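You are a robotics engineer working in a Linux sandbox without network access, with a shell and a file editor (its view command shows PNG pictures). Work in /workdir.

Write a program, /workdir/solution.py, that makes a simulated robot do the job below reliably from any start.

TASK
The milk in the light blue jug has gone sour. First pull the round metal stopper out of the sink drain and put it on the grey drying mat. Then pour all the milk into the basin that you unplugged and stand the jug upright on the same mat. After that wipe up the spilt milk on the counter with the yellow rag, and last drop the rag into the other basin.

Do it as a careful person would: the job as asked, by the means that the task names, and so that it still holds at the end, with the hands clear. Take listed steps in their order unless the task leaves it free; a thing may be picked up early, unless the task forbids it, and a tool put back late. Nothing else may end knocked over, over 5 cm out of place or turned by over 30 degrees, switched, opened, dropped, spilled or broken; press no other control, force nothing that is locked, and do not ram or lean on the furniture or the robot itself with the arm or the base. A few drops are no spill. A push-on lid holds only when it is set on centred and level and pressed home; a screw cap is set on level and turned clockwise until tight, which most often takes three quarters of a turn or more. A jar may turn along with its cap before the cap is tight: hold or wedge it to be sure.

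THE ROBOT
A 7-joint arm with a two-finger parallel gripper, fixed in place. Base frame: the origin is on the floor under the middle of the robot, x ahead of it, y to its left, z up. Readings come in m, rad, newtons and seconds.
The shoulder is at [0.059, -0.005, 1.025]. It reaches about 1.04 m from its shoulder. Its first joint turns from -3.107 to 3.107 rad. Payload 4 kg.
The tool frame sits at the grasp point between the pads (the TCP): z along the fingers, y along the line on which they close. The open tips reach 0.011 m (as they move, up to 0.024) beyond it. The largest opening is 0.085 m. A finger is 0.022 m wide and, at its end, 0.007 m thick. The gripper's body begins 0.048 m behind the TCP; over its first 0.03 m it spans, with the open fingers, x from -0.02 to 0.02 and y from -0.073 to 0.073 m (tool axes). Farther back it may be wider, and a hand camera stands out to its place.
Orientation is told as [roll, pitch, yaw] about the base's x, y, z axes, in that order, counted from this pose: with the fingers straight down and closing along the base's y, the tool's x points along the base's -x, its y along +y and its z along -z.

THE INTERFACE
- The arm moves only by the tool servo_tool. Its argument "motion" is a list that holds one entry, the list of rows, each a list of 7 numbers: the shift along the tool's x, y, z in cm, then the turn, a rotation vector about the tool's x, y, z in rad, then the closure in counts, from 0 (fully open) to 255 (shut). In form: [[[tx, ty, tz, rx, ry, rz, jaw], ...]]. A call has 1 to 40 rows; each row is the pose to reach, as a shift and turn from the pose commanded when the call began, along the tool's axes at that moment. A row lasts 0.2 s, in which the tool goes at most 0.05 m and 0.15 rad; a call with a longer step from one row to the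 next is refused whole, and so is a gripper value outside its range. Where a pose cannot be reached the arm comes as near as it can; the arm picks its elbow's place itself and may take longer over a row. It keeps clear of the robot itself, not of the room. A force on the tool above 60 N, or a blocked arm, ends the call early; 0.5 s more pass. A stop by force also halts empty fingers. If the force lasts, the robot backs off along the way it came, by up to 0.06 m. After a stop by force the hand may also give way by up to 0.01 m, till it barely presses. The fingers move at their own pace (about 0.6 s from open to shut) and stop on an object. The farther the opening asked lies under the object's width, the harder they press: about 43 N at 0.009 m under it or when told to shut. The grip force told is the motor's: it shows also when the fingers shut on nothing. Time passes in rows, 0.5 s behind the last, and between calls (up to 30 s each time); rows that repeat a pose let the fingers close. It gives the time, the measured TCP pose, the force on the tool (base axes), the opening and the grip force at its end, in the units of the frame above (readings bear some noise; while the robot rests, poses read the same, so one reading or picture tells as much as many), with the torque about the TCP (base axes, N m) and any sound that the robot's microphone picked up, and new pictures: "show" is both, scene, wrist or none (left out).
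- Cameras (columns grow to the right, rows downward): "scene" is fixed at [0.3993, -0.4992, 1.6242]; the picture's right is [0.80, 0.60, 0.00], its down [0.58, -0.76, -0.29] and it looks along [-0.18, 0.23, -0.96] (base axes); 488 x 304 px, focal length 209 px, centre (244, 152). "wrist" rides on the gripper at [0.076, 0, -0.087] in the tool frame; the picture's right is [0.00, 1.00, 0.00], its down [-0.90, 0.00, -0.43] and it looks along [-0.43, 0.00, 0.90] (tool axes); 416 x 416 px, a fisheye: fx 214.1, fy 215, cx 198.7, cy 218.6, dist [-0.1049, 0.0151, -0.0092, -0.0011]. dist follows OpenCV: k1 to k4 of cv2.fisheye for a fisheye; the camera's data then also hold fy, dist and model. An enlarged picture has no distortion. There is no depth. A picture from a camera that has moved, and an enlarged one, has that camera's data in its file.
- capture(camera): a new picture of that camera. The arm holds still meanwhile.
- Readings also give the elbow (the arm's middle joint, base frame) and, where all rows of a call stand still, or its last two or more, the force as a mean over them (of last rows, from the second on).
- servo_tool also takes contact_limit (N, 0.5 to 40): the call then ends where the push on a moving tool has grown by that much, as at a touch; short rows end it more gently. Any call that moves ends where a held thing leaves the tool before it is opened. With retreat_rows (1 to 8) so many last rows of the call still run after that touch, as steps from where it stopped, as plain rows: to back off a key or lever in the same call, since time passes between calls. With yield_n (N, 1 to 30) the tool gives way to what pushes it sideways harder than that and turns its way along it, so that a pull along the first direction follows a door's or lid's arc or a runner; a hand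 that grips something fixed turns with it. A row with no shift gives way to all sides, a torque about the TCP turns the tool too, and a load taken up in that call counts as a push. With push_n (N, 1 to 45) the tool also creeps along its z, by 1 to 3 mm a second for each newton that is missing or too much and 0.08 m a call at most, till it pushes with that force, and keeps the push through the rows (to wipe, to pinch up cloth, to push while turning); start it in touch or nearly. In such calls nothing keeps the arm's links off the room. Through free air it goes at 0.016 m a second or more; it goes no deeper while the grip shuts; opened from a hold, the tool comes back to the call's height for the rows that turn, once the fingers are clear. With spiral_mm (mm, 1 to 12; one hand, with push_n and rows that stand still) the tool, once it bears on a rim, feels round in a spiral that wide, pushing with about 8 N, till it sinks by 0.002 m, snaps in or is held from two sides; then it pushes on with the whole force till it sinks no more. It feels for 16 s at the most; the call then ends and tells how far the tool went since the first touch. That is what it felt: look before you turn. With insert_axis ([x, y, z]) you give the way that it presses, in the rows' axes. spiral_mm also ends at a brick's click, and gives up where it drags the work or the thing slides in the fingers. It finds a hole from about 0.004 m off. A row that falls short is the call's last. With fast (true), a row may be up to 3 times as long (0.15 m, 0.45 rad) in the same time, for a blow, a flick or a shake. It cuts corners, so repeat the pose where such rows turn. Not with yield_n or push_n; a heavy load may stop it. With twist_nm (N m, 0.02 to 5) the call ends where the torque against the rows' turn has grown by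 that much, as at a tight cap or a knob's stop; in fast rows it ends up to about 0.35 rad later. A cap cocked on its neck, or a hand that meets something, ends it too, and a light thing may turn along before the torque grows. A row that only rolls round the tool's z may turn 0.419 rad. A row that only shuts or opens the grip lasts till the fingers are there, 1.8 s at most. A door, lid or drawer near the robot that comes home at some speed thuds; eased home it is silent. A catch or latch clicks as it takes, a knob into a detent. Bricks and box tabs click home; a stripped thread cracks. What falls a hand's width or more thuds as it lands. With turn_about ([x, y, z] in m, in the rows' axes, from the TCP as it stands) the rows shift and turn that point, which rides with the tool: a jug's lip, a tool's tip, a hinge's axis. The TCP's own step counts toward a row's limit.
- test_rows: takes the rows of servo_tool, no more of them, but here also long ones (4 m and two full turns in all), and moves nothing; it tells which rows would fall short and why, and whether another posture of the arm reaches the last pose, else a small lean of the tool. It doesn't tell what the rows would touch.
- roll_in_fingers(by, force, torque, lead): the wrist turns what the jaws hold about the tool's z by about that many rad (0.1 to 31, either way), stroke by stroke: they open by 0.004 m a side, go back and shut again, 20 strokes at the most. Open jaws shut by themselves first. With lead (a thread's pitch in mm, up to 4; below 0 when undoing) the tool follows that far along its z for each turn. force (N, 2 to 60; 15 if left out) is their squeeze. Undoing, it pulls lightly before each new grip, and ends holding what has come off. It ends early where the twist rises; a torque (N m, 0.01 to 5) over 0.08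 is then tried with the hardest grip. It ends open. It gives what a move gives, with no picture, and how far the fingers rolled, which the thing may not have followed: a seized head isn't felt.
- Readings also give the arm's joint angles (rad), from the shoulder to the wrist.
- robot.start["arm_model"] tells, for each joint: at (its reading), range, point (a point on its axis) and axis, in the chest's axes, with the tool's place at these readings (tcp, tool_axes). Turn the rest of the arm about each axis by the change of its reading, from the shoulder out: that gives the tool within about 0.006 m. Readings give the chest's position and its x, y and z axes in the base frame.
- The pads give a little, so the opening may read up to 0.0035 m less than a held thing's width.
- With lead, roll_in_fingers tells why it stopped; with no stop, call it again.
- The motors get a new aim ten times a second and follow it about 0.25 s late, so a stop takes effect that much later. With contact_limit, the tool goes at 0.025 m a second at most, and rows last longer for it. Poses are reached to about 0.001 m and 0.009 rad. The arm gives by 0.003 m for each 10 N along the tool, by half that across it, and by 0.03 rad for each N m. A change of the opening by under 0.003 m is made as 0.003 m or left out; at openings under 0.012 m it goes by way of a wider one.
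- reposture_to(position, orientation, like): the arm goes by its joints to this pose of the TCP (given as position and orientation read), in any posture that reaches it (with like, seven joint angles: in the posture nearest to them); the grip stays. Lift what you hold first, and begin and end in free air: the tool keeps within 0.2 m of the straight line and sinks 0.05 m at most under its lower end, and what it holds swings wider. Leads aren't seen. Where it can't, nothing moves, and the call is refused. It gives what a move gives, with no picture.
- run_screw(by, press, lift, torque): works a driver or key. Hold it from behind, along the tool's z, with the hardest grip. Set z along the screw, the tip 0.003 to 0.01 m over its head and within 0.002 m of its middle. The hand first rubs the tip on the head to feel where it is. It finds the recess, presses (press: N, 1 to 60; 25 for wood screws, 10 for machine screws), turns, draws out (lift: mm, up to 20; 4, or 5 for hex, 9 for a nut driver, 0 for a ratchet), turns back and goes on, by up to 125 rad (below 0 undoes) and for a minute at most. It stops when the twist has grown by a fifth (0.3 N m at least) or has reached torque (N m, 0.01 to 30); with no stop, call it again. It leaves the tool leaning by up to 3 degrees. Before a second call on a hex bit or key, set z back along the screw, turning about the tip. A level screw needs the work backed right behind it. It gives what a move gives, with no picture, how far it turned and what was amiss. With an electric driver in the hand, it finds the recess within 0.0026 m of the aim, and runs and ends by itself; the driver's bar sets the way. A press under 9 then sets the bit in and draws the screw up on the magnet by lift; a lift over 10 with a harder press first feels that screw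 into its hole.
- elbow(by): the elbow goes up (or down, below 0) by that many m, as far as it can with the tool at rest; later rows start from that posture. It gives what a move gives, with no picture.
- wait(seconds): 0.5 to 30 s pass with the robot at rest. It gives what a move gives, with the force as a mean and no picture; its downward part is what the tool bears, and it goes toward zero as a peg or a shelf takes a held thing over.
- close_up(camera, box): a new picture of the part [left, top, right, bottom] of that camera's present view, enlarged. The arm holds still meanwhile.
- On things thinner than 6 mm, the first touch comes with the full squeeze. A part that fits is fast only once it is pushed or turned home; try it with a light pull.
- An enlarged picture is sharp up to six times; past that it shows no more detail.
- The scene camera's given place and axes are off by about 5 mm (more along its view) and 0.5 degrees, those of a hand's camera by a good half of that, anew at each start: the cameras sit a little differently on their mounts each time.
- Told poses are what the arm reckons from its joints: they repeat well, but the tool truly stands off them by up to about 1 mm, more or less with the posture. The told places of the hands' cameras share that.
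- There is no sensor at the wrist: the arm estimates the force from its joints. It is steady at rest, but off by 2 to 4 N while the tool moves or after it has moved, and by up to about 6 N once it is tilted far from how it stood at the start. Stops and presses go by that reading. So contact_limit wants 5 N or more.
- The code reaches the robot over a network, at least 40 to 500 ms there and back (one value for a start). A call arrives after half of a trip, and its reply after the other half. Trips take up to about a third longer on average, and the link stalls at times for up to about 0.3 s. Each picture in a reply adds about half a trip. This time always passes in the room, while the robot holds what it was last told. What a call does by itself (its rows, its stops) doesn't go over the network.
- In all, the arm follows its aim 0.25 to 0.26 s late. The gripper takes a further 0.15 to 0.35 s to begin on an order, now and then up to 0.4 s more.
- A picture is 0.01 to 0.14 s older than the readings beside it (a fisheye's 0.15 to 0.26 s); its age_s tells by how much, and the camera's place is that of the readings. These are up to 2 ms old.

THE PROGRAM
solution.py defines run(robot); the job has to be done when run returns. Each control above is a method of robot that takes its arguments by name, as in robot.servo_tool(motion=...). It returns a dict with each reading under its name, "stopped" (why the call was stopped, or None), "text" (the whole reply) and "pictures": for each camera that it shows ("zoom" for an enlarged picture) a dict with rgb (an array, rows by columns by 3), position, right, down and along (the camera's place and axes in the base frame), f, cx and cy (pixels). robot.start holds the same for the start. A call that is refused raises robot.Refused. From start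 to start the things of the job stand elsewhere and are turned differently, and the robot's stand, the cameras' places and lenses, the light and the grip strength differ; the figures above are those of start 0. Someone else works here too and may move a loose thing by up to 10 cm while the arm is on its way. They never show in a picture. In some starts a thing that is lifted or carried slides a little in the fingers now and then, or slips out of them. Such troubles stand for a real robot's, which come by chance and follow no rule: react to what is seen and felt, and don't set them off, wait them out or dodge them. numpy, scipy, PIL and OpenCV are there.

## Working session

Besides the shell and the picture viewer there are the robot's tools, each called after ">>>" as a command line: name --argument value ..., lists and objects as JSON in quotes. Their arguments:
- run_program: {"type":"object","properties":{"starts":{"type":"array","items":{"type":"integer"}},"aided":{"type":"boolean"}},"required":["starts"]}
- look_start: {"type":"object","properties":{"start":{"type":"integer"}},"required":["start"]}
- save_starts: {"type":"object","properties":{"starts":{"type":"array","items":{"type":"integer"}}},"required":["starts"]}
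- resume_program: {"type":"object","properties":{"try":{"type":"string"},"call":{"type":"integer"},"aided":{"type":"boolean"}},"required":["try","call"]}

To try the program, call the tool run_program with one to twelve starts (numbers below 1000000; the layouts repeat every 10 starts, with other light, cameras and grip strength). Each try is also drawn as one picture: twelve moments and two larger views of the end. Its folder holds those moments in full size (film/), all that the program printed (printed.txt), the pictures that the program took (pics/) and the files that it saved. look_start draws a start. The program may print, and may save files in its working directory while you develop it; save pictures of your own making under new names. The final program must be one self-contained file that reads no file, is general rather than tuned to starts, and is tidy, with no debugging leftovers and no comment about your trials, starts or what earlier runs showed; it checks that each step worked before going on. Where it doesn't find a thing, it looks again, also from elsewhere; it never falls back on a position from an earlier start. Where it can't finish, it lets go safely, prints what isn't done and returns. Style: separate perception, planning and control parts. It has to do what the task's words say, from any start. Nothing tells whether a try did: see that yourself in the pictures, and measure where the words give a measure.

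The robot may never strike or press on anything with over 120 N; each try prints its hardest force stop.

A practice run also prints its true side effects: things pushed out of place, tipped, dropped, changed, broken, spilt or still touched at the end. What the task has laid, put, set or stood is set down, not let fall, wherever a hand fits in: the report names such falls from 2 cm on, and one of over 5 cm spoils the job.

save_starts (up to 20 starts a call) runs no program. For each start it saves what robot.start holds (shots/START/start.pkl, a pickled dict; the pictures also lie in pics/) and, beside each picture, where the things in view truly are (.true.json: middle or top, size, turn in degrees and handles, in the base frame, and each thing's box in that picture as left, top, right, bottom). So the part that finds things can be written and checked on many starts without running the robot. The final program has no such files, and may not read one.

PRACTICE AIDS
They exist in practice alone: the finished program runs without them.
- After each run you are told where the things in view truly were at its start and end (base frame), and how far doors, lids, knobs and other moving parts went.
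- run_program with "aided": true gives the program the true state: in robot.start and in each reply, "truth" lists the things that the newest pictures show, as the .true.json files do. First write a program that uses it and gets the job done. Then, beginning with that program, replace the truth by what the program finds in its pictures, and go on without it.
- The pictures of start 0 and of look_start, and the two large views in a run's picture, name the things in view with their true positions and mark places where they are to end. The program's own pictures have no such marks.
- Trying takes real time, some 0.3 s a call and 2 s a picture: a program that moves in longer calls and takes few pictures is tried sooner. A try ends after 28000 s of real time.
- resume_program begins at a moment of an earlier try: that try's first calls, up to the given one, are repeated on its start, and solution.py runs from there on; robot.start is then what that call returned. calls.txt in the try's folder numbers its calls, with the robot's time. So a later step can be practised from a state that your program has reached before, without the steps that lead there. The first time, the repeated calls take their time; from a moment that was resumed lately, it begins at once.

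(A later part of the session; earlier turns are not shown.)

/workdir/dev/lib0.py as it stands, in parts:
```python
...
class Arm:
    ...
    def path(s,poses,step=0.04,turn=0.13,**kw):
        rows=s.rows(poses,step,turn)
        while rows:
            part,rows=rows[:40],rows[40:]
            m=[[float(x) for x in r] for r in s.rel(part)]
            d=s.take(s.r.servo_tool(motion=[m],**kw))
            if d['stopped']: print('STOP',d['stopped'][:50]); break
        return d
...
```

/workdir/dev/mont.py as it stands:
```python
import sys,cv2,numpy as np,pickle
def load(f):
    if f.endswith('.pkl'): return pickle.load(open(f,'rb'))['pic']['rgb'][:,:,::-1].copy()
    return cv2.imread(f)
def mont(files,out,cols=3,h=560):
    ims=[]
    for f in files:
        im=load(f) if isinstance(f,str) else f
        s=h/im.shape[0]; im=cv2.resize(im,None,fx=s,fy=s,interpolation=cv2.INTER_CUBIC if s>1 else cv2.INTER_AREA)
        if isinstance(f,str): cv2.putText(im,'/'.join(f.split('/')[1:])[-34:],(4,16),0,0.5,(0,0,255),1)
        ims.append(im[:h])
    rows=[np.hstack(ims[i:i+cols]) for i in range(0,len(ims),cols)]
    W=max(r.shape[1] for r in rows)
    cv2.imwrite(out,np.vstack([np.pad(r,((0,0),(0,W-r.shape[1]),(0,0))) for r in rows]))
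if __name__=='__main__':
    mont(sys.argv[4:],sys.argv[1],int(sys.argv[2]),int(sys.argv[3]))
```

View /workdir/v/a.png

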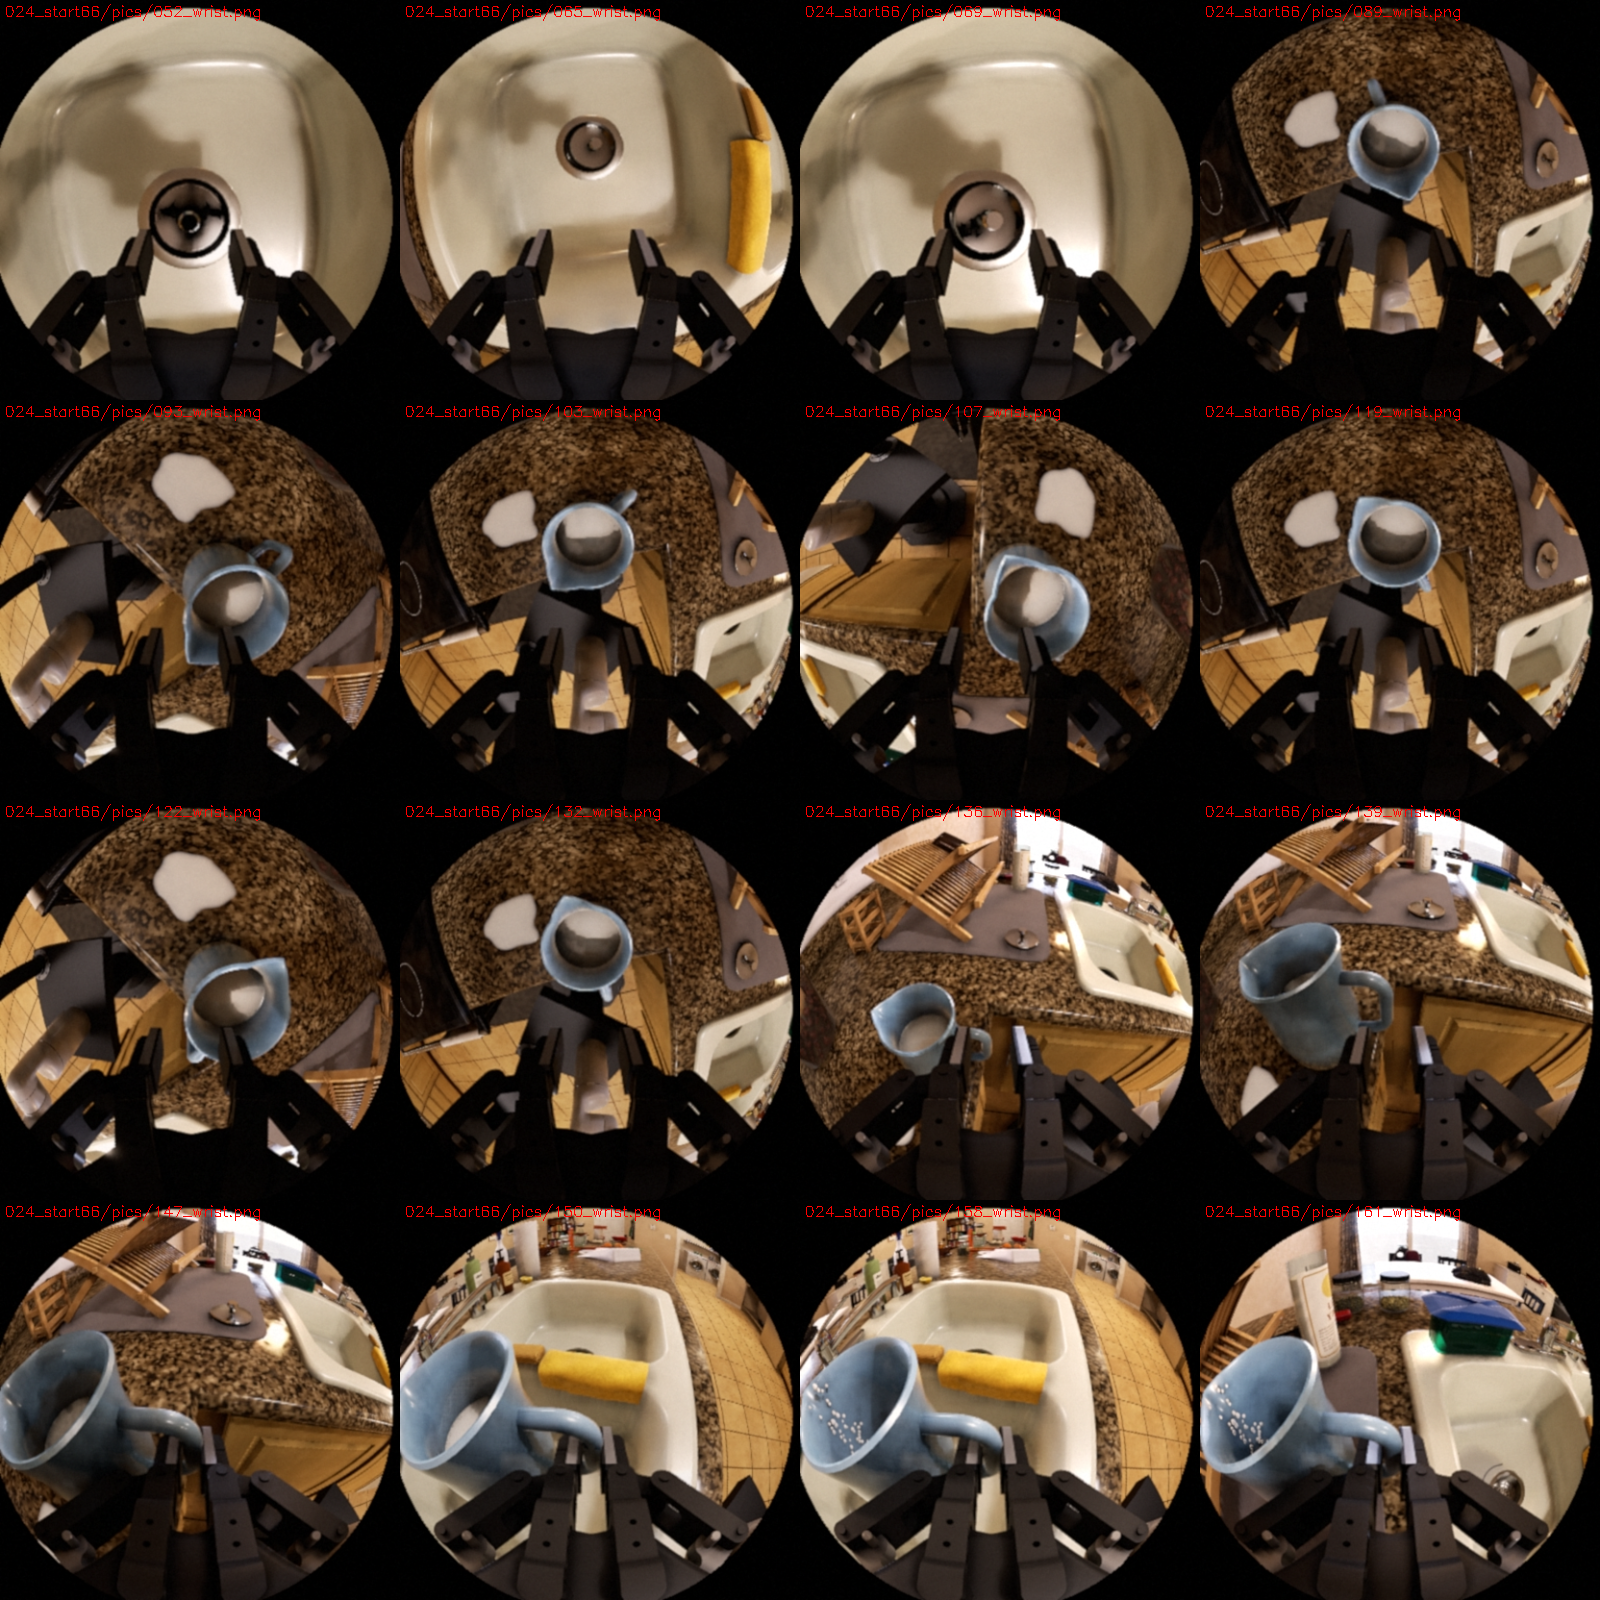

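```bash
cd /workdir; python3 - <<'E'
import sys; sys.path.insert(0,'dev')
from mont import mont
import cv2,glob
fs=[sorted(glob.glob('runs/024_start%d/film/*.png'%s))[-1] for s in range(60,70)]
mont(fs,'v/a.png',3,400)
E
tail -30 runs/023_start59/printed.txt | cut -c1-220
```

```text
All steps are done.
```

View /workdir/v/a.png

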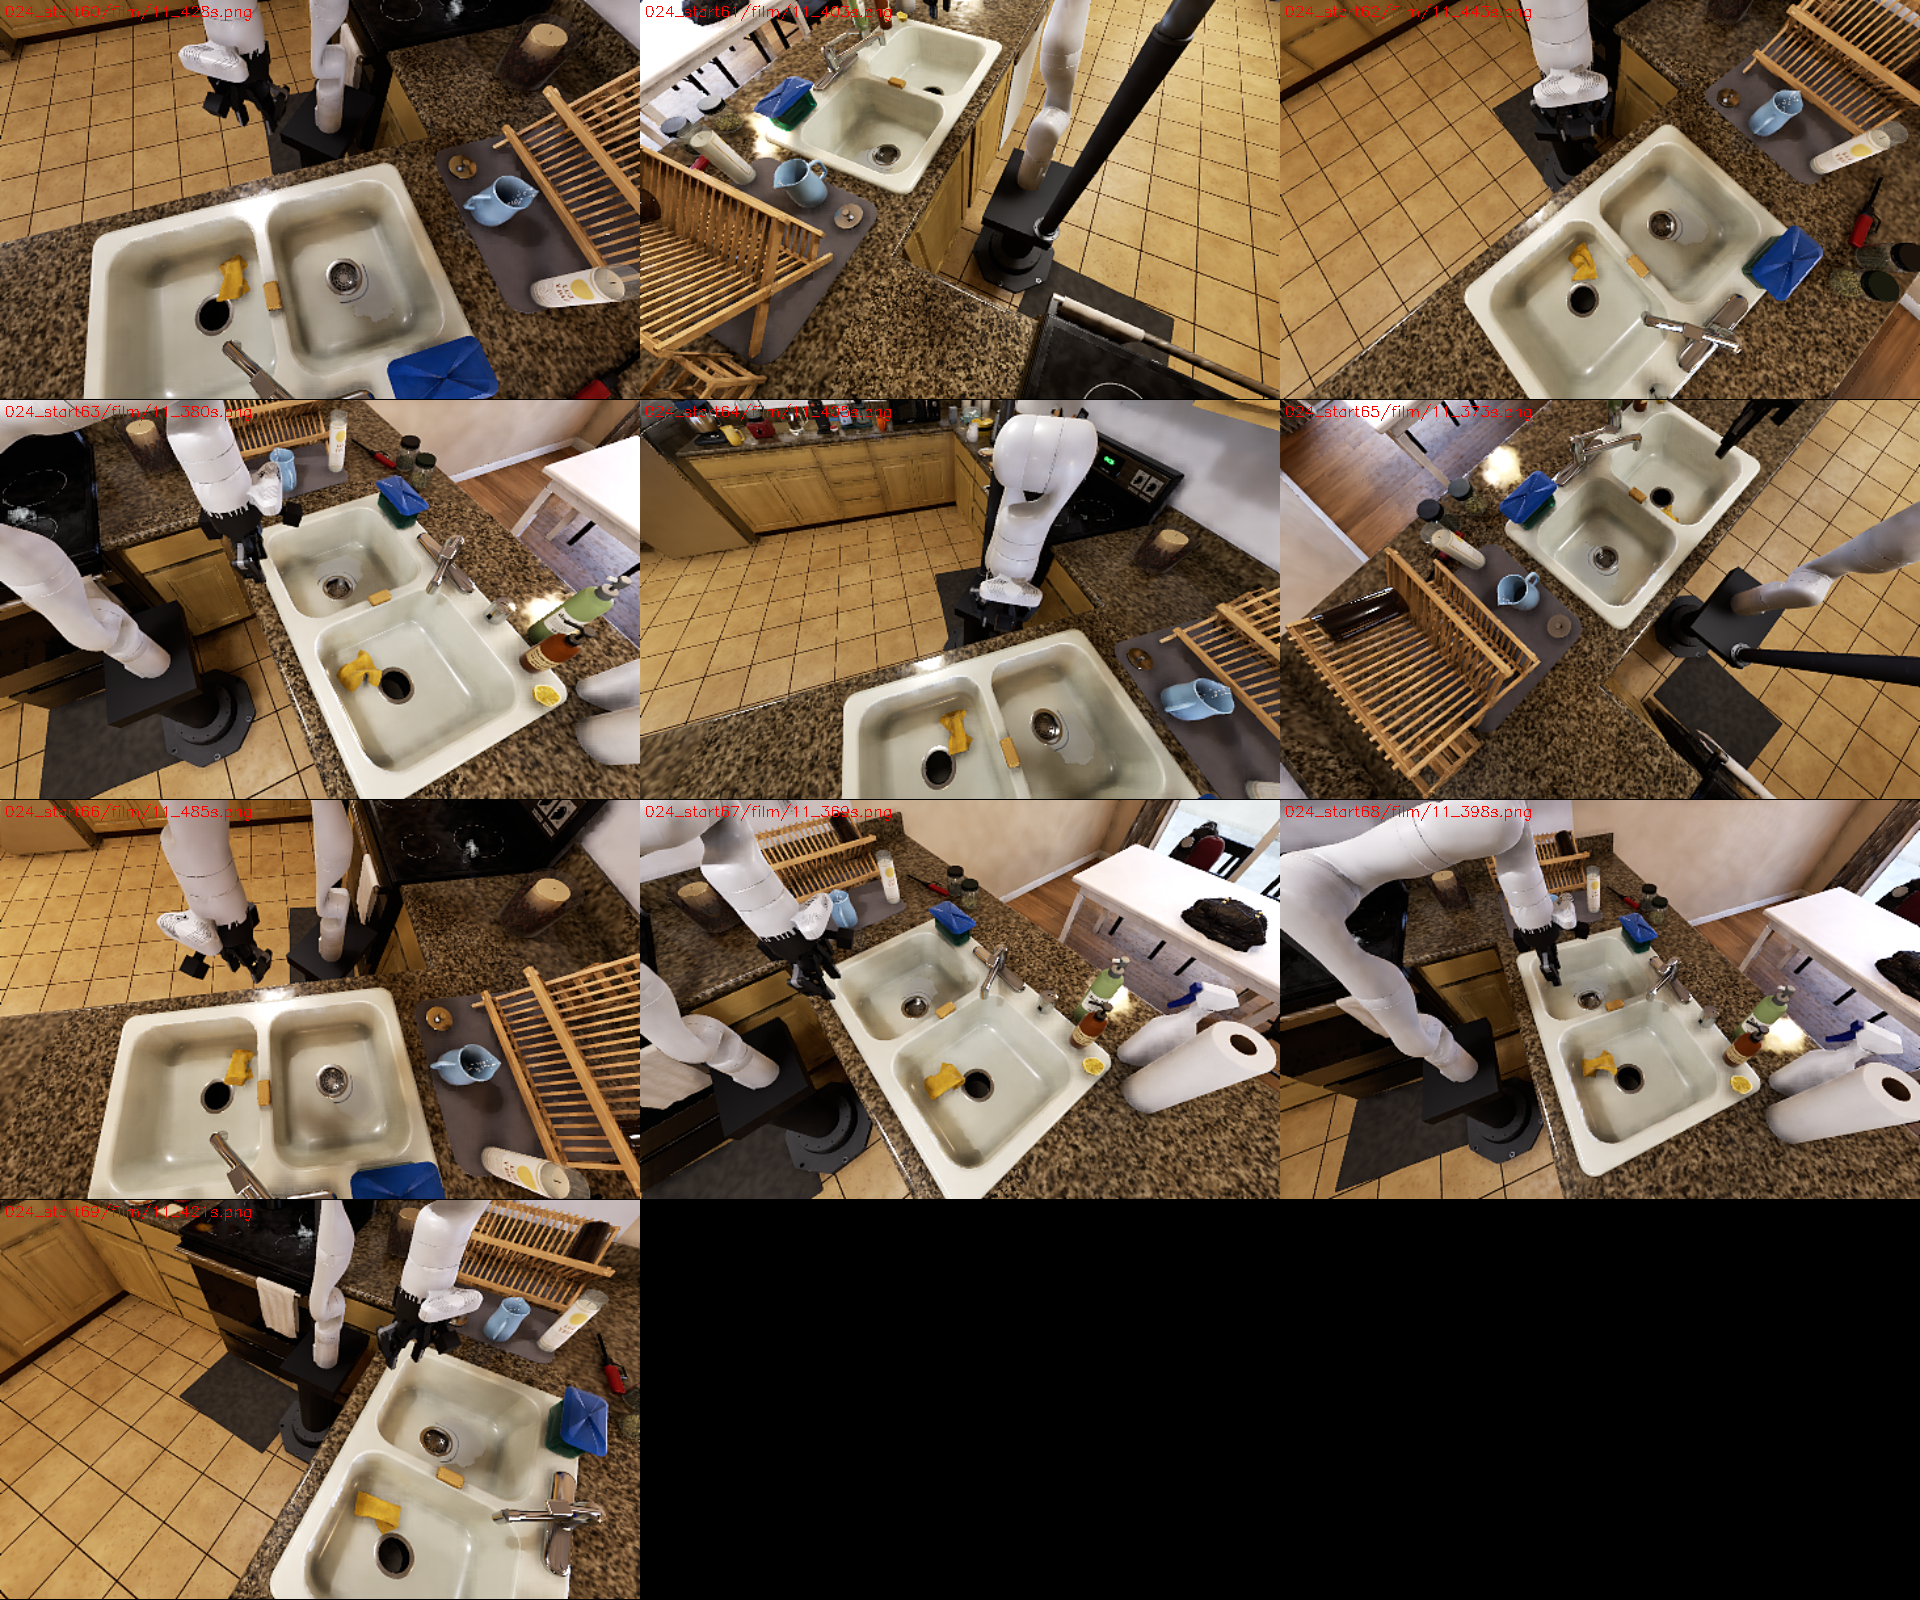

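```bash
cd /workdir; python3 - <<'E'
import sys; sys.path.insert(0,'dev')
from mont import mont
import cv2,glob
fs=[]
for s in range(60,65):
    p=sorted(glob.glob('runs/024_start%d/pics/*_wrist.png'%s))
    fs+=p[-4:]
mont(fs,'v/a.png',4,400)
fs=[]
for s in range(65,70):
    p=sorted(glob.glob('runs/024_start%d/pics/*_wrist.png'%s))
    fs+=p[-4:]
mont(fs,'v/b.png',4,400)
E
```

```text
(no output)
```

View /workdir/v/a.png

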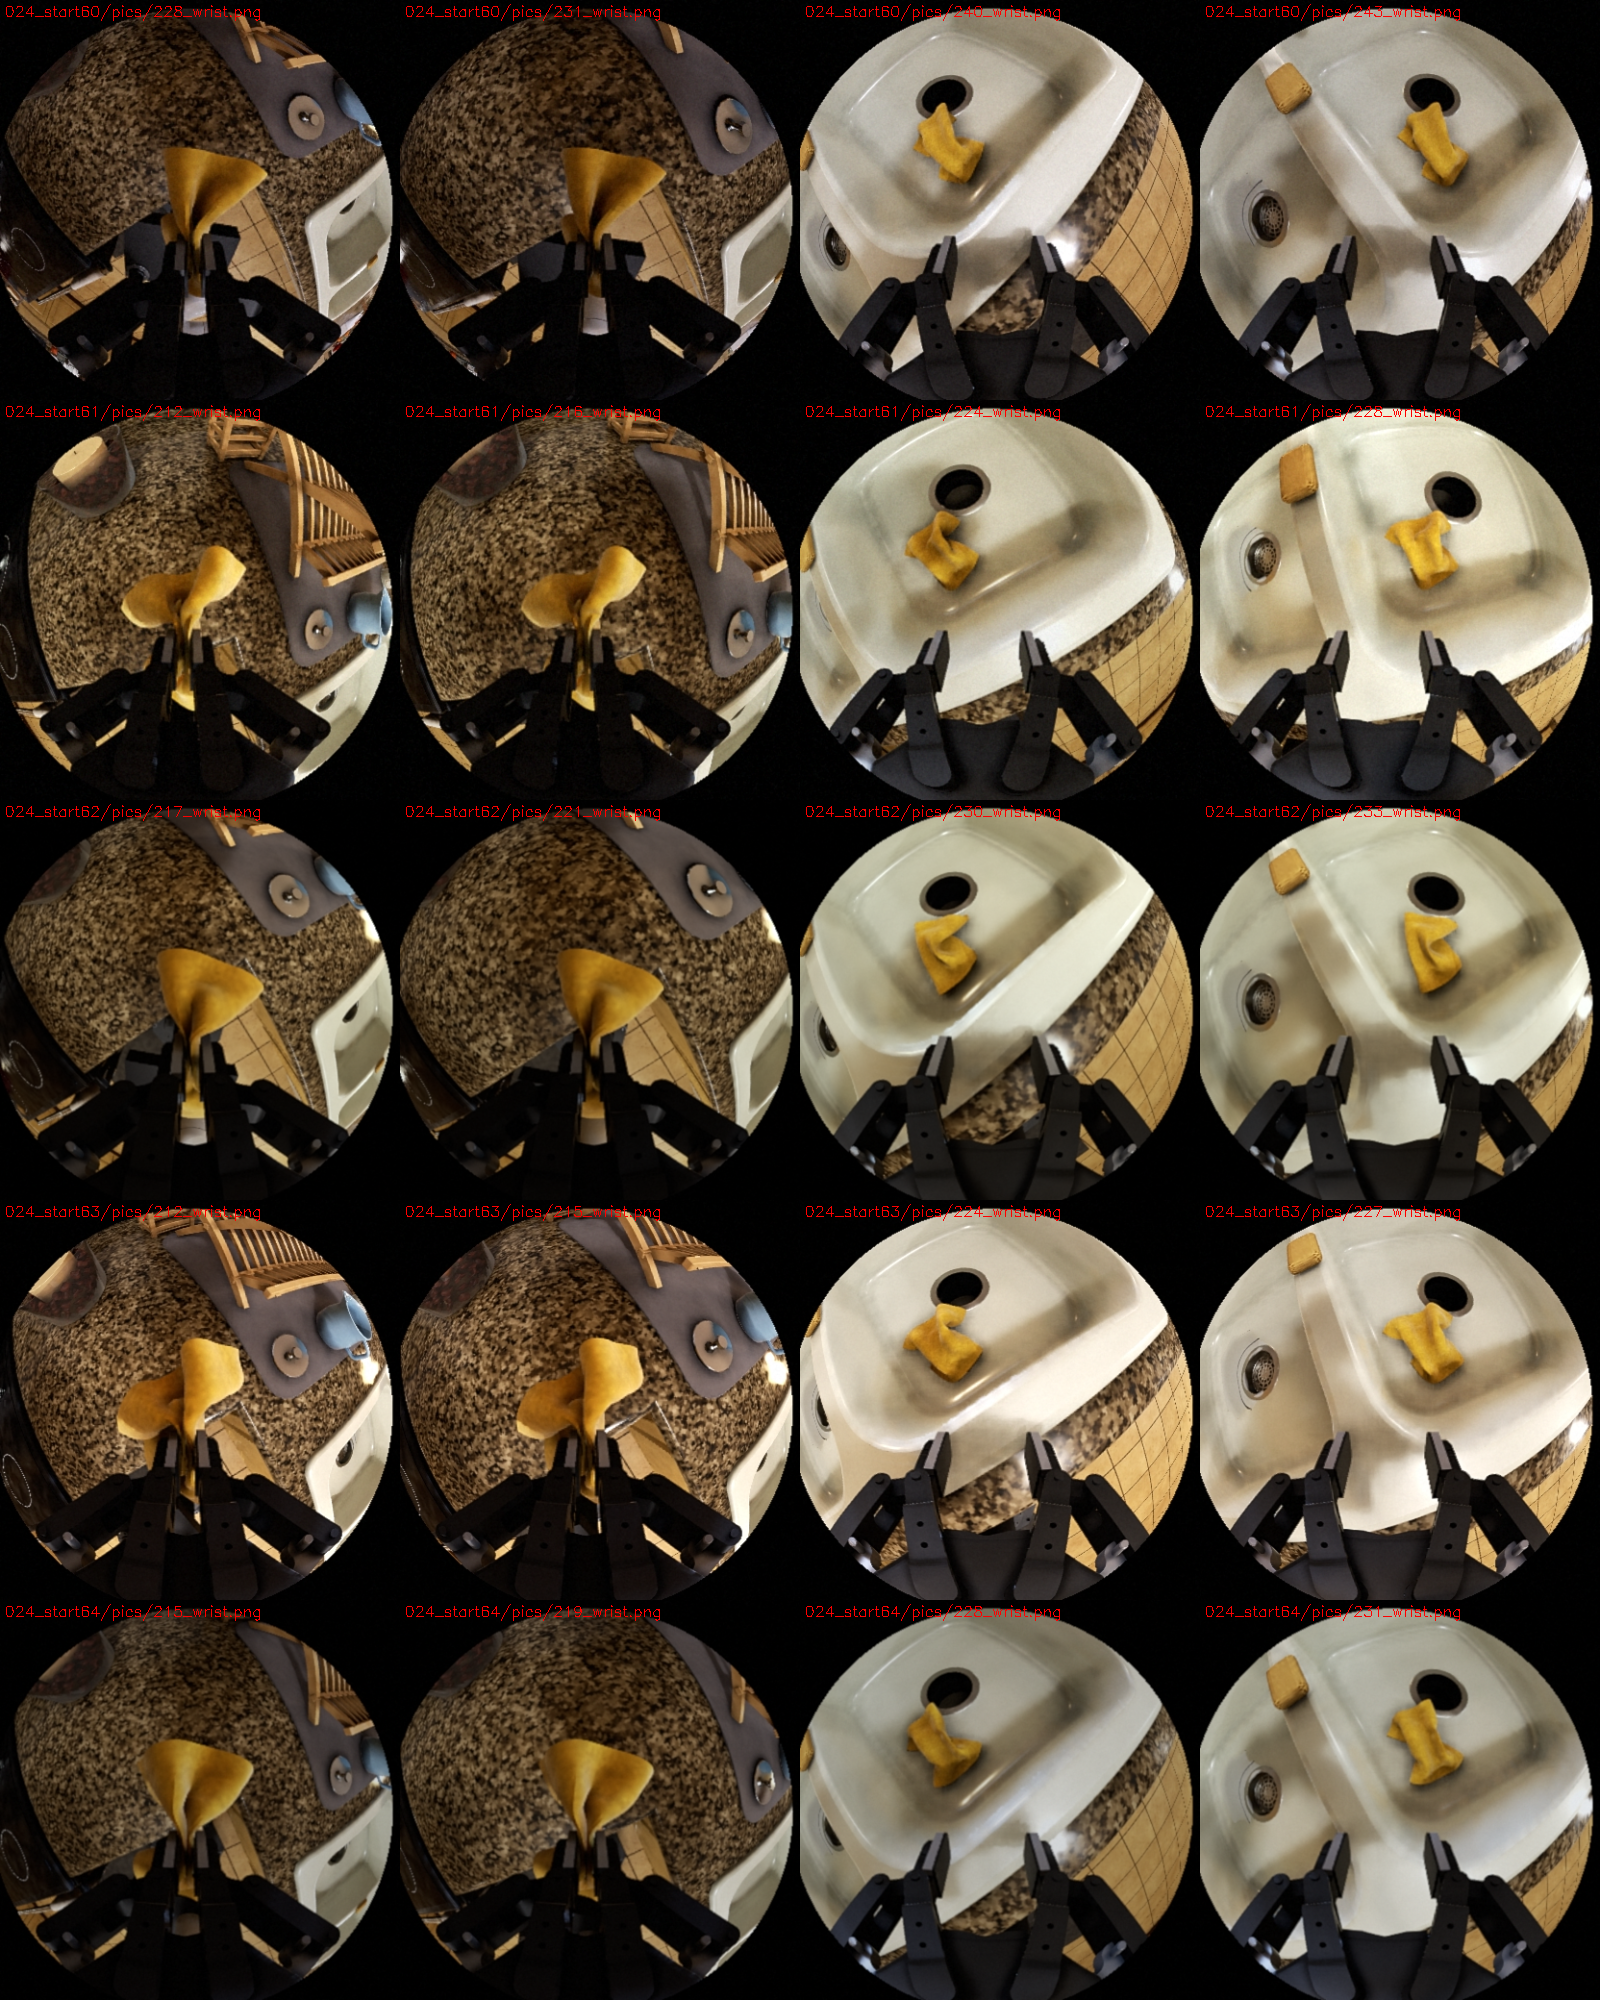

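View /workdir/v/b.png

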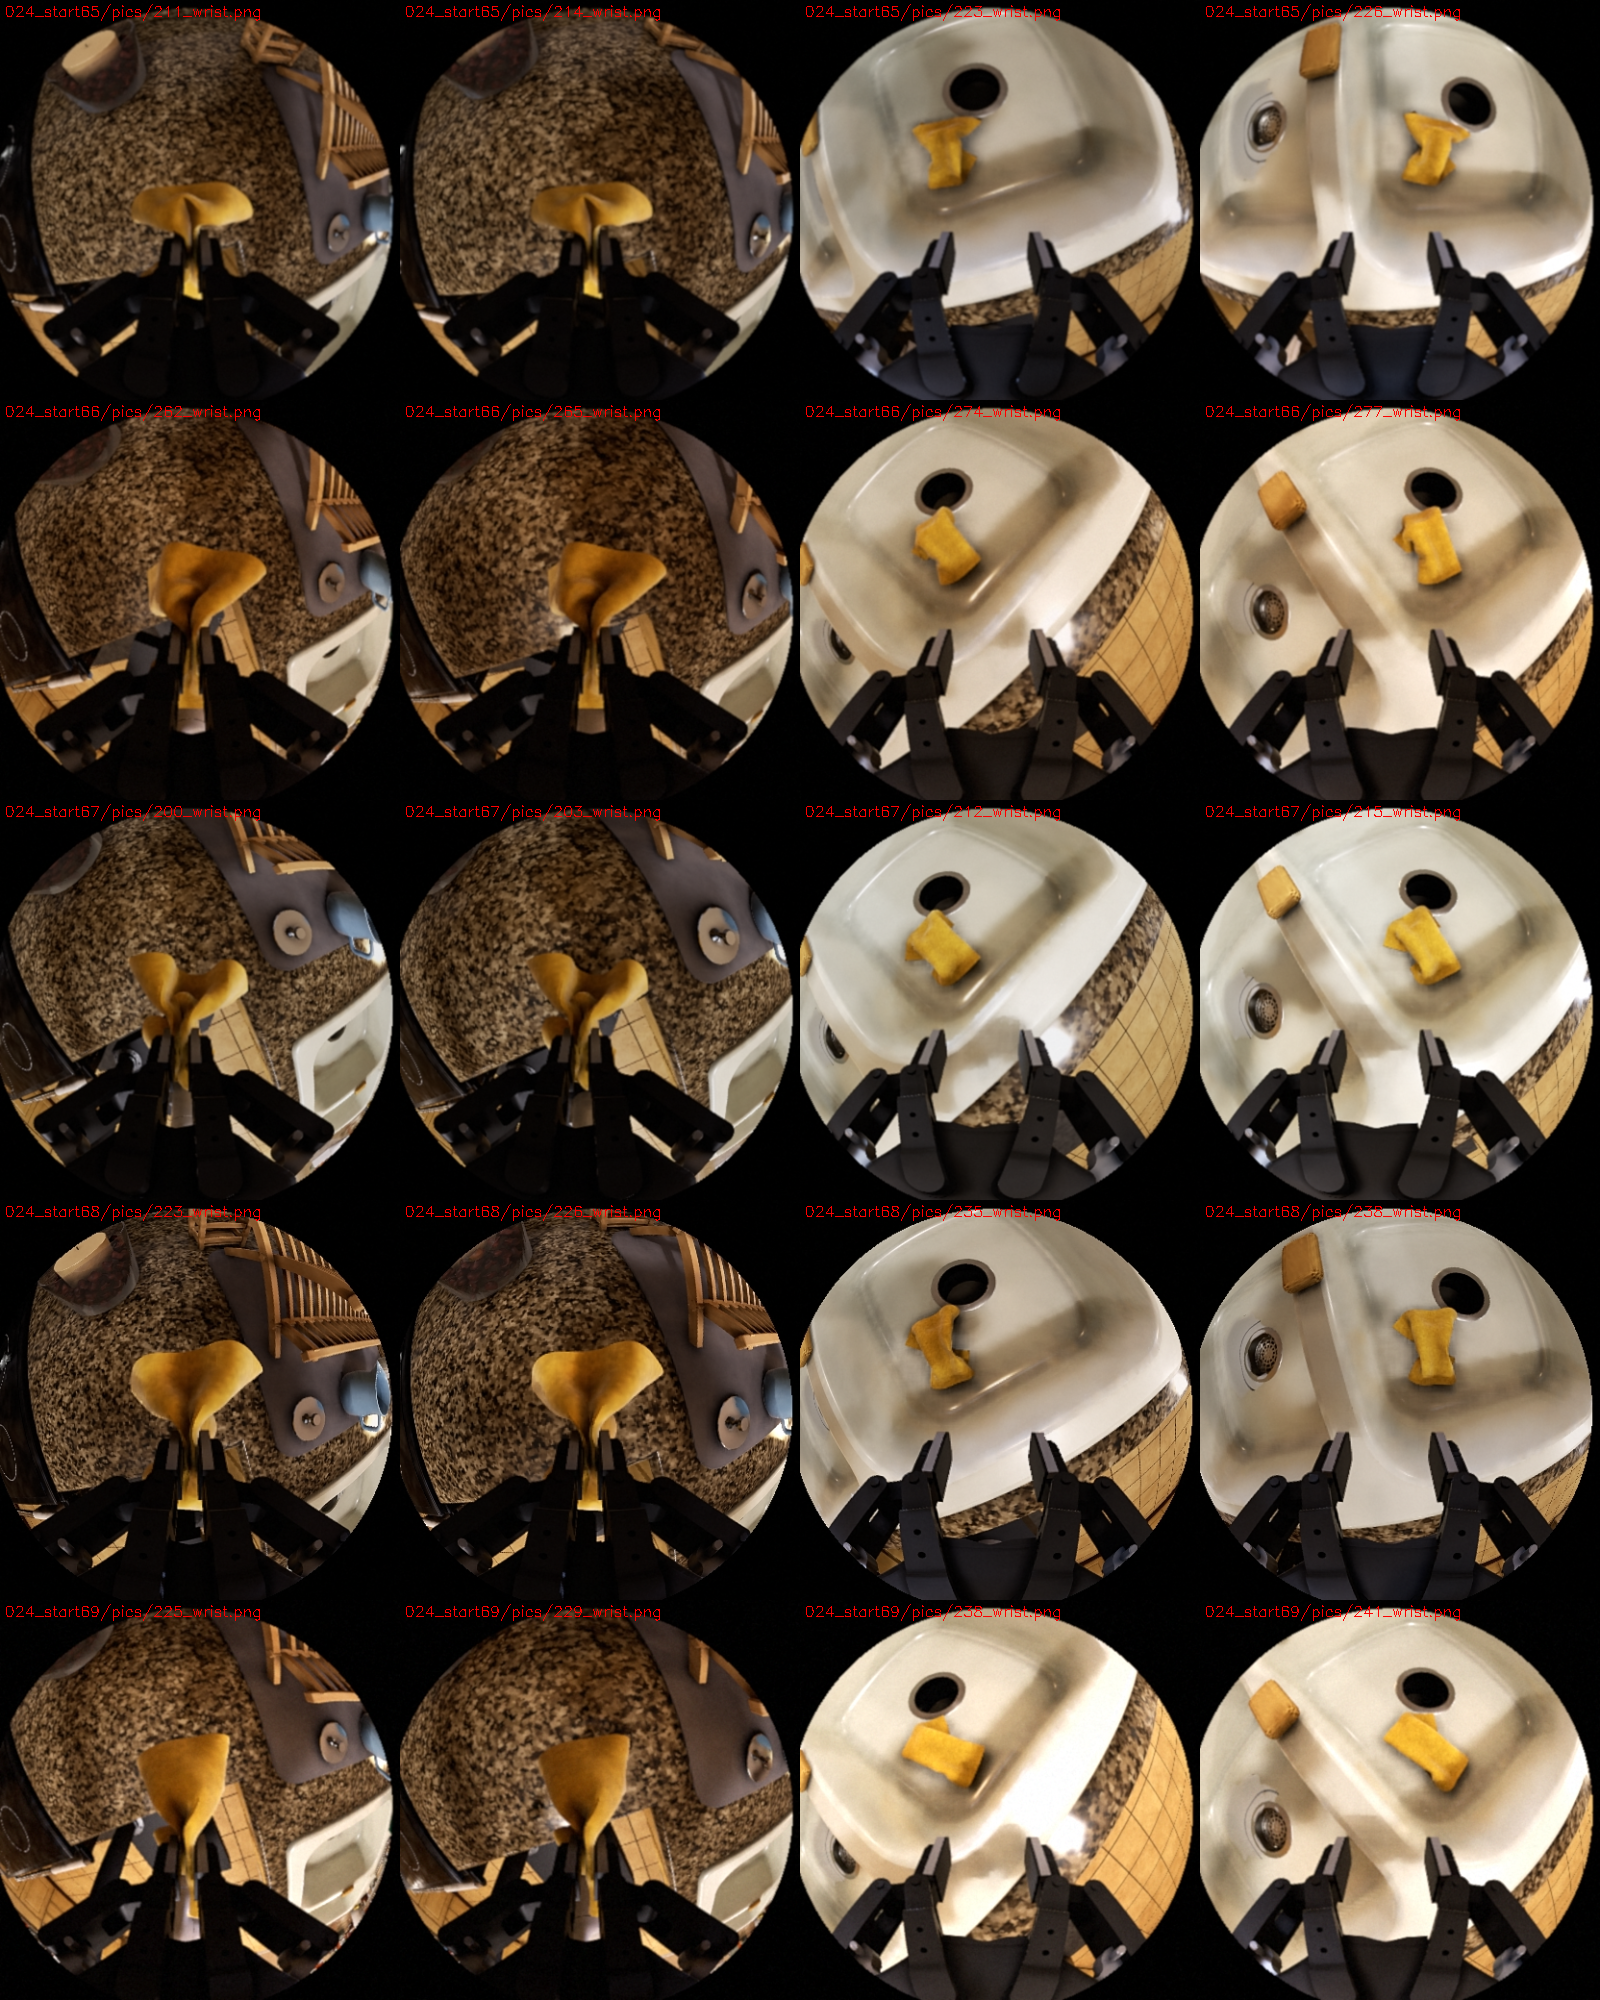

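```bash
cd /workdir; python3 - <<'E'
import sys; sys.path.insert(0,'dev')
from mont import mont
import cv2,glob,json,numpy as np
# the picture that looks most steeply into the jug on the mat: most light-blue pixels with a downward camera late in the run
fs=[]
for s in range(60,70):
    p=sorted(glob.glob('runs/024_start%d/pics/*_wrist.png'%s))
    best=[]
    for f in p[len(p)//2-4:]:
        j=json.load(open(f[:-4]+'.json'))
        pos=np.array(j['position']); al=np.array(j['along'])
        im=cv2.imread(f); h=cv2.cvtColor(im,cv2.COLOR_BGR2HSV)
        m=(h[...,0]>92)&(h[...,0]<115)&(h[...,1]>45)&(h[...,2]>50)
        if al[2]<-0.8 and pos[0]>0.4 and pos[1]<-0.03: best.append((m.sum(),f,m))
    n,f,m=max(best,key=lambda b:b[0])
    k,lab,st,c=cv2.connectedComponentsWithStats(cv2.morphologyEx(m.astype(np.uint8),cv2.MORPH_CLOSE,np.ones((7,7))))
    i=1+np.argmax(st[1:,4]); x,y=c[i].astype(int)
    im=np.pad(cv2.imread(f),((80,80),(80,80),(0,0)))[y:y+160,x:x+160]
    im=cv2.resize(im,(400,400),interpolation=cv2.INTER_CUBIC); cv2.putText(im,f[9:],(4,16),0,0.5,(0,0,255),1)
    fs.append(im)
mont(fs,'v/a.png',4,400)
E
grep -n "def .*empty\|def .*milk\|def pour" -A22 solution.py | head -150
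```

```text
494:def milk_left(views, spill):
495-    """Points of the white patches on or next to a spill that two views agree on, as glints do not."""
496-    grid = Grid(spill.mean(0), 0.15, 0.002)
497-    near = grid.distances_to(spill) < 0.025
498-    return [grid.points[patch & near] for patch in white_patches(views, grid, 1e-4) if near[patch].mean() > 0.5]
499-
500-
501-def yellow_mask(view):
502-    """One in strongly yellow patches, else zero; wood and tiles are redder or paler."""
503-    red, blue = tint(view.rgb)
504-    yellow = (blue < -0.55) & (red < -0.3 * blue) & (red > -0.05) & (brightness(view.rgb) > 45) & (view.usable > 0)
505-    patches = blobs(morph(morph(yellow, cv2.MORPH_CLOSE, 1), cv2.MORPH_OPEN, 2), 120)
506-    return sum((patch for patch in patches if np.median(blue[patch]) < -0.68), np.zeros(view.shape, np.float32))
507-
508-
509-def darkening(before, after, spill):
510-    """How much more the place of a spill darkened than the stone round it, between two views from one place."""
511-    grid = Grid(spill.mean(0), 0.16, 0.002)
512-    distance, clear, logs = grid.distances_to(spill), True, []
513-    for view in (before, after):
514-        rgb, seen = view.top_down(grid)
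515-        rag = view.sample(yellow_mask(view), grid.points) > 0
516-        clear = clear & seen & ~morph(rag, cv2.MORPH_DILATE, 0.015 / grid.cell)
--
694:def holds_milk(view, jug):
695-    """Seen from above, milk is about as bright as the jug's inner rim; the bare bottom is much darker."""
696-    def level(radii, height):
697-        rings = [[radius * heading(angle) + UP * height for angle in np.arange(0, 6.28, 0.15)] for radius in radii]
698-        return np.median(brightness(view.sample(view.rgb, jug.apply(rings))))
699-
700-    return level((0.006, 0.012, 0.018, 0.024), 0.02) > 0.4 * level((0.04,), 0.112)
701-
702-
703-# --------------------------------------------------------------------------------------------------
704-# Planning
705-# --------------------------------------------------------------------------------------------------
706-
707-WRIST_LENGTH = 0.31  # from the wrist's centre to the grasp point
708-WRIST_DISTANCE = 0.38  # from the first joint's axis; nearer than this the elbow can flip over
709-WRIST_REACH = 0.72  # from the shoulder, with the elbow still slightly bent
710-CAMERA_PLACE = np.array([0.076, 0.0, -0.087])
711-SIGHT = np.array([-math.sin(radians(8)), 0.0, math.cos(radians(8))])  # passes clear of the fingers
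712-
713-
714-def hand_axes(azimuth, pitch):
715-    """Tool axes with the fingers along an azimuth, pitched down, and the camera on top."""
716-    x = heading(azimuth) * math.sin(pitch) + UP * math.cos(pitch)
--
938:    def pouring(self, drain, tilt):
939-        """The jug's pose at a tilt in degrees, with its lip over the drain and as low as the basin allows."""
940-        yaw = self.azimuth(drain) + radians(np.interp(tilt, [20, 70], [-165, -125]))
941-        lip = at_height(drain, self.counter + np.interp(tilt, [0, 15, 55, 115], [0.175, 0.13, 0.015, 0.02]))
942-        return placing(turn(UP * yaw) @ turn([0, -radians(tilt), 0]), JUG_LIP, lip)
943-
944-    def detour(self, start, end, mat_corner):
945-        """The point, if one is needed, by which a level way leads round the front of the mat and its rack."""
946-        gate = at_height(mat_corner - 0.135 * heading(self.inward), end[2])
947-        return [gate] if np.dot((start - gate)[:2], (end - gate)[:2]) < 0 else []
948-
949-    def jug_to_basin(self, jug, drain, mat_corner):
950-        """Poses of the upright jug on its way to the basin."""
951-        end = self.pouring(drain, 0)
952-        gates = [upright(gate, self.azimuth(gate) - radians(165)) for gate in self.detour(jug.p, end.p, mat_corner)]
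953-        return [upright(at_height(jug.p, end.p[2]), jug.yaw)] + gates + [end]
954-
955-    def rag_way(self, start, end, mat_corner):
956-        """Poses that carry the rag over sink and counter, where it can be picked up again should it fall."""
957-        start, end = (at_height(point, self.counter + 0.22) for point in (start, end))
958-        corners = [upright(point) for point in [start] + self.detour(start, end, mat_corner) + [end]]
959-        return [self.reaching(pose.p) for pose in subdivide(corners[0], corners, 0.04, 1.0)]
960-
--
1237:    def empty_jug(self):
1238-        jug, full = self.locate_jug()
1239-        if full or not self.stands_on_mat(jug):
1240-            for _ in range(5):
1241-                if self.plan.handle_is_handy(jug) or self.stands_on_mat(jug):
1242-                    break
1243-                self.turn_jug(jug)
1244-                jug, _ = self.locate_jug()
1245-            grip = self.take_jug(jug)
1246-            grip = self.pour(grip)
1247-            self.put_jug_on_mat(grip)
1248-            jug, full = self.locate_jug()
1249-            if full or not self.stands_on_mat(jug):
1250-                raise Setback('there is still milk in the jug' if full else 'the jug does not stand on the mat')
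1251-
1252-    def stands_on_mat(self, jug):
1253-        return self.share_on_mat(jug.p, JUG_WALL[0][1]) > 0.85
1254-
1255-    def locate_jug(self):
1256-        """The pose of the standing jug, and whether there is milk in it."""
1257-        for place in self.jug_places:
1258-            view = self.look_down(place + 0.1 * UP, 0.21)
1259-            for candidate in jug_candidates([view], place, 0.16, place[2], count=2):
--
1322:    def pour(self, grip):
1323-        """Carry the jug to the unplugged basin, empty it and bring it upright again."""
1324-        def tilting(first, last, step):
1325-            return [plan.pouring(self.drain, tilt) @ grip for tilt in np.arange(first, last + step / 2, step)]
1326-
1327-        arm, plan = self.arm, self.plan
1328-        way = plan.jug_to_basin(arm.pose @ grip.inverse(), self.drain, self.stopper_spot())
1329-        arm.move([jug @ grip for jug in way], STEADY)
1330-        grip = self.check_grip(grip)
1331-        arm.move(tilting(0, 39, 3) + tilting(40, 115, 1.5))
1332-        arm.wait(4)
1333-        arm.move(tilting(115, 0, -5))
1334-        return self.check_grip(grip)
1335-
1336-    def put_jug_on_mat(self, grip):
1337-        arm, plan = self.arm, self.plan
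1338-        spot = plan.mat_spot(self.mat_grid, self.mat, self.drain, taken=self.stopper) + MAT_THICKNESS * UP
1339-        jug = plan.jug_on_mat(spot, grip)
1340-        arm.move([(jug @ grip).shifted(0.055 * UP)], STEADY)
1341-        self.jug_places.insert(0, spot)
1342-        down = jug @ self.check_grip(grip)
1343-        arm.move([down.shifted(0.015 * UP)], STEADY)
1344-        if arm.feel(down.shifted(-0.003 * UP), 6) and arm.pose.p[2] > down.p[2] + 0.005:
```

View /workdir/v/a.png

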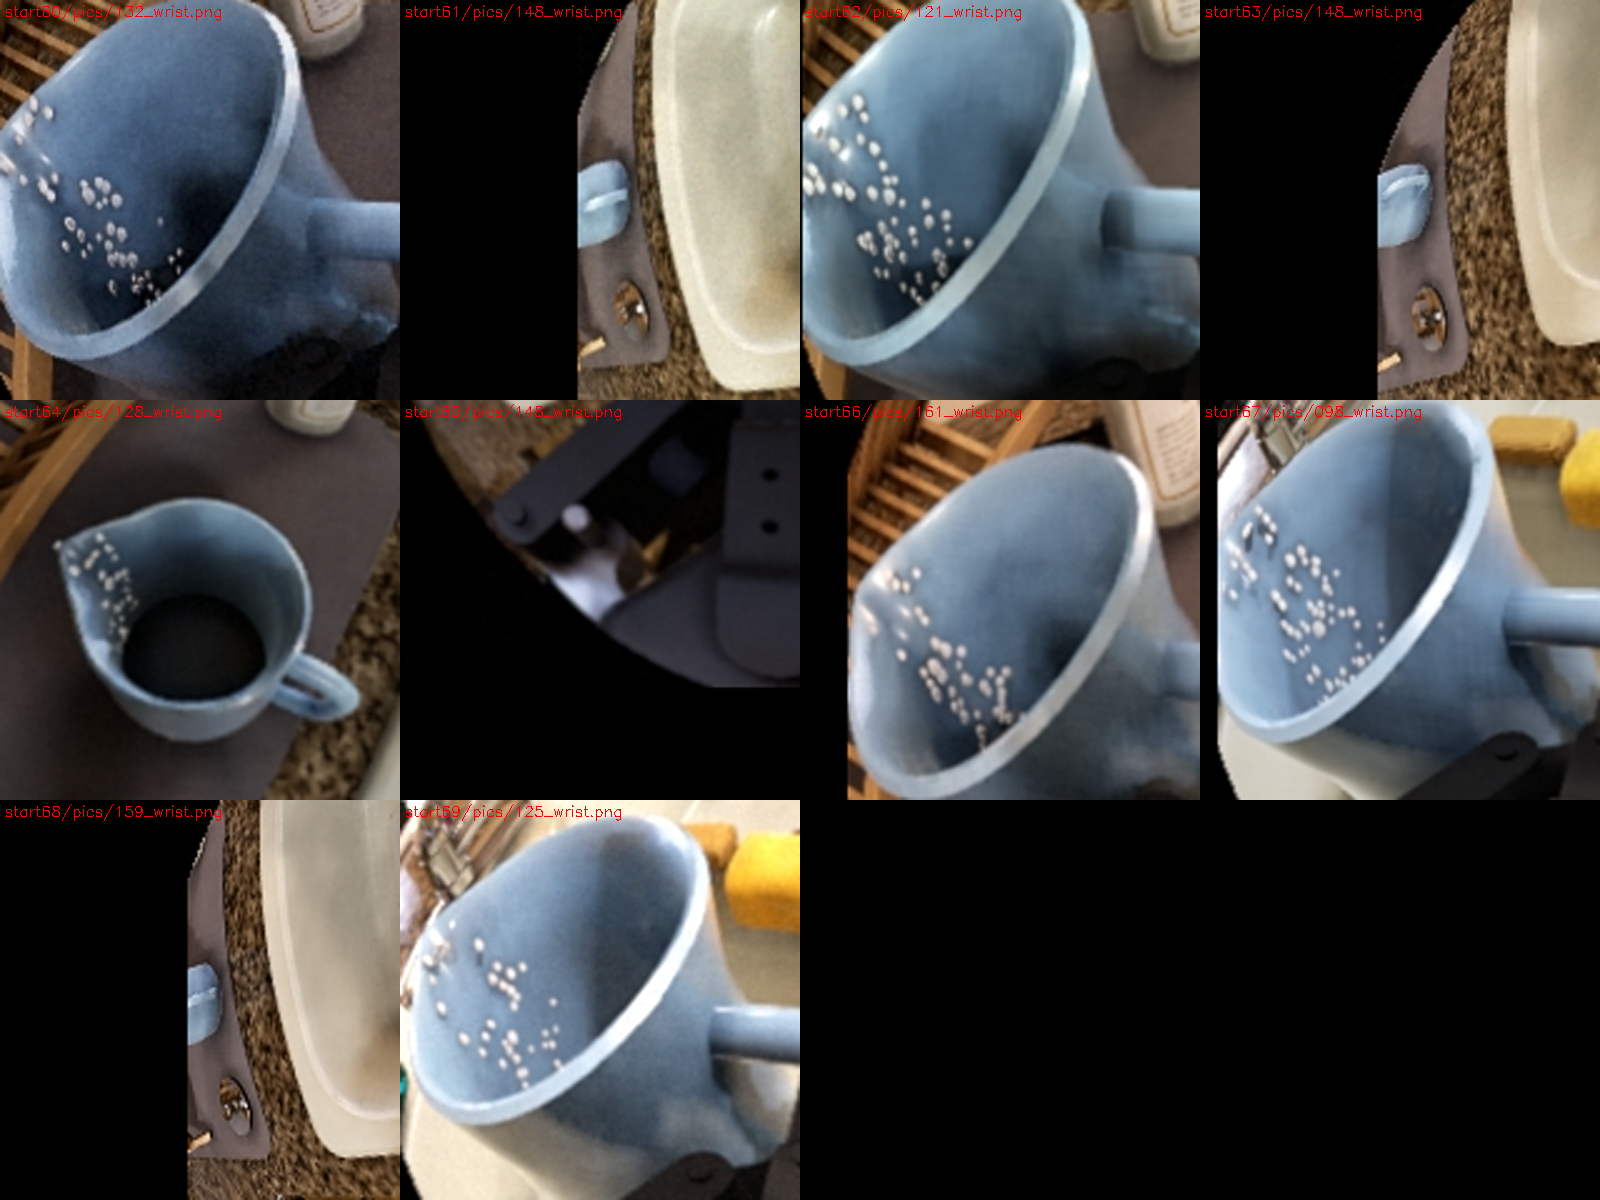

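```bash
cd /workdir; python3 - <<'E'
import sys; sys.path.insert(0,'dev')
from mont import mont
import cv2,glob,json,numpy as np
fs=[]
for s in range(60,70):
    p=sorted(glob.glob('runs/024_start%d/pics/*_wrist.png'%s))
    pick=None
    for f in p:
        im=cv2.imread(f); h=cv2.cvtColor(im,cv2.COLOR_BGR2HSV)
        m=((h[...,0]>88)&(h[...,0]<115)&(h[...,1]>35)&(h[...,2]>50))[80:215,130:270]
        if m.sum()>900: pick=f
    im=cv2.resize(cv2.imread(pick)[60:240,110:290],(360,360),interpolation=cv2.INTER_CUBIC); cv2.putText(im,pick[9:],(4,16),0,0.5,(0,0,255),1)
    fs.append(im)
mont(fs,'v/a.png',5,360)
E
```

```text
(no output)
```

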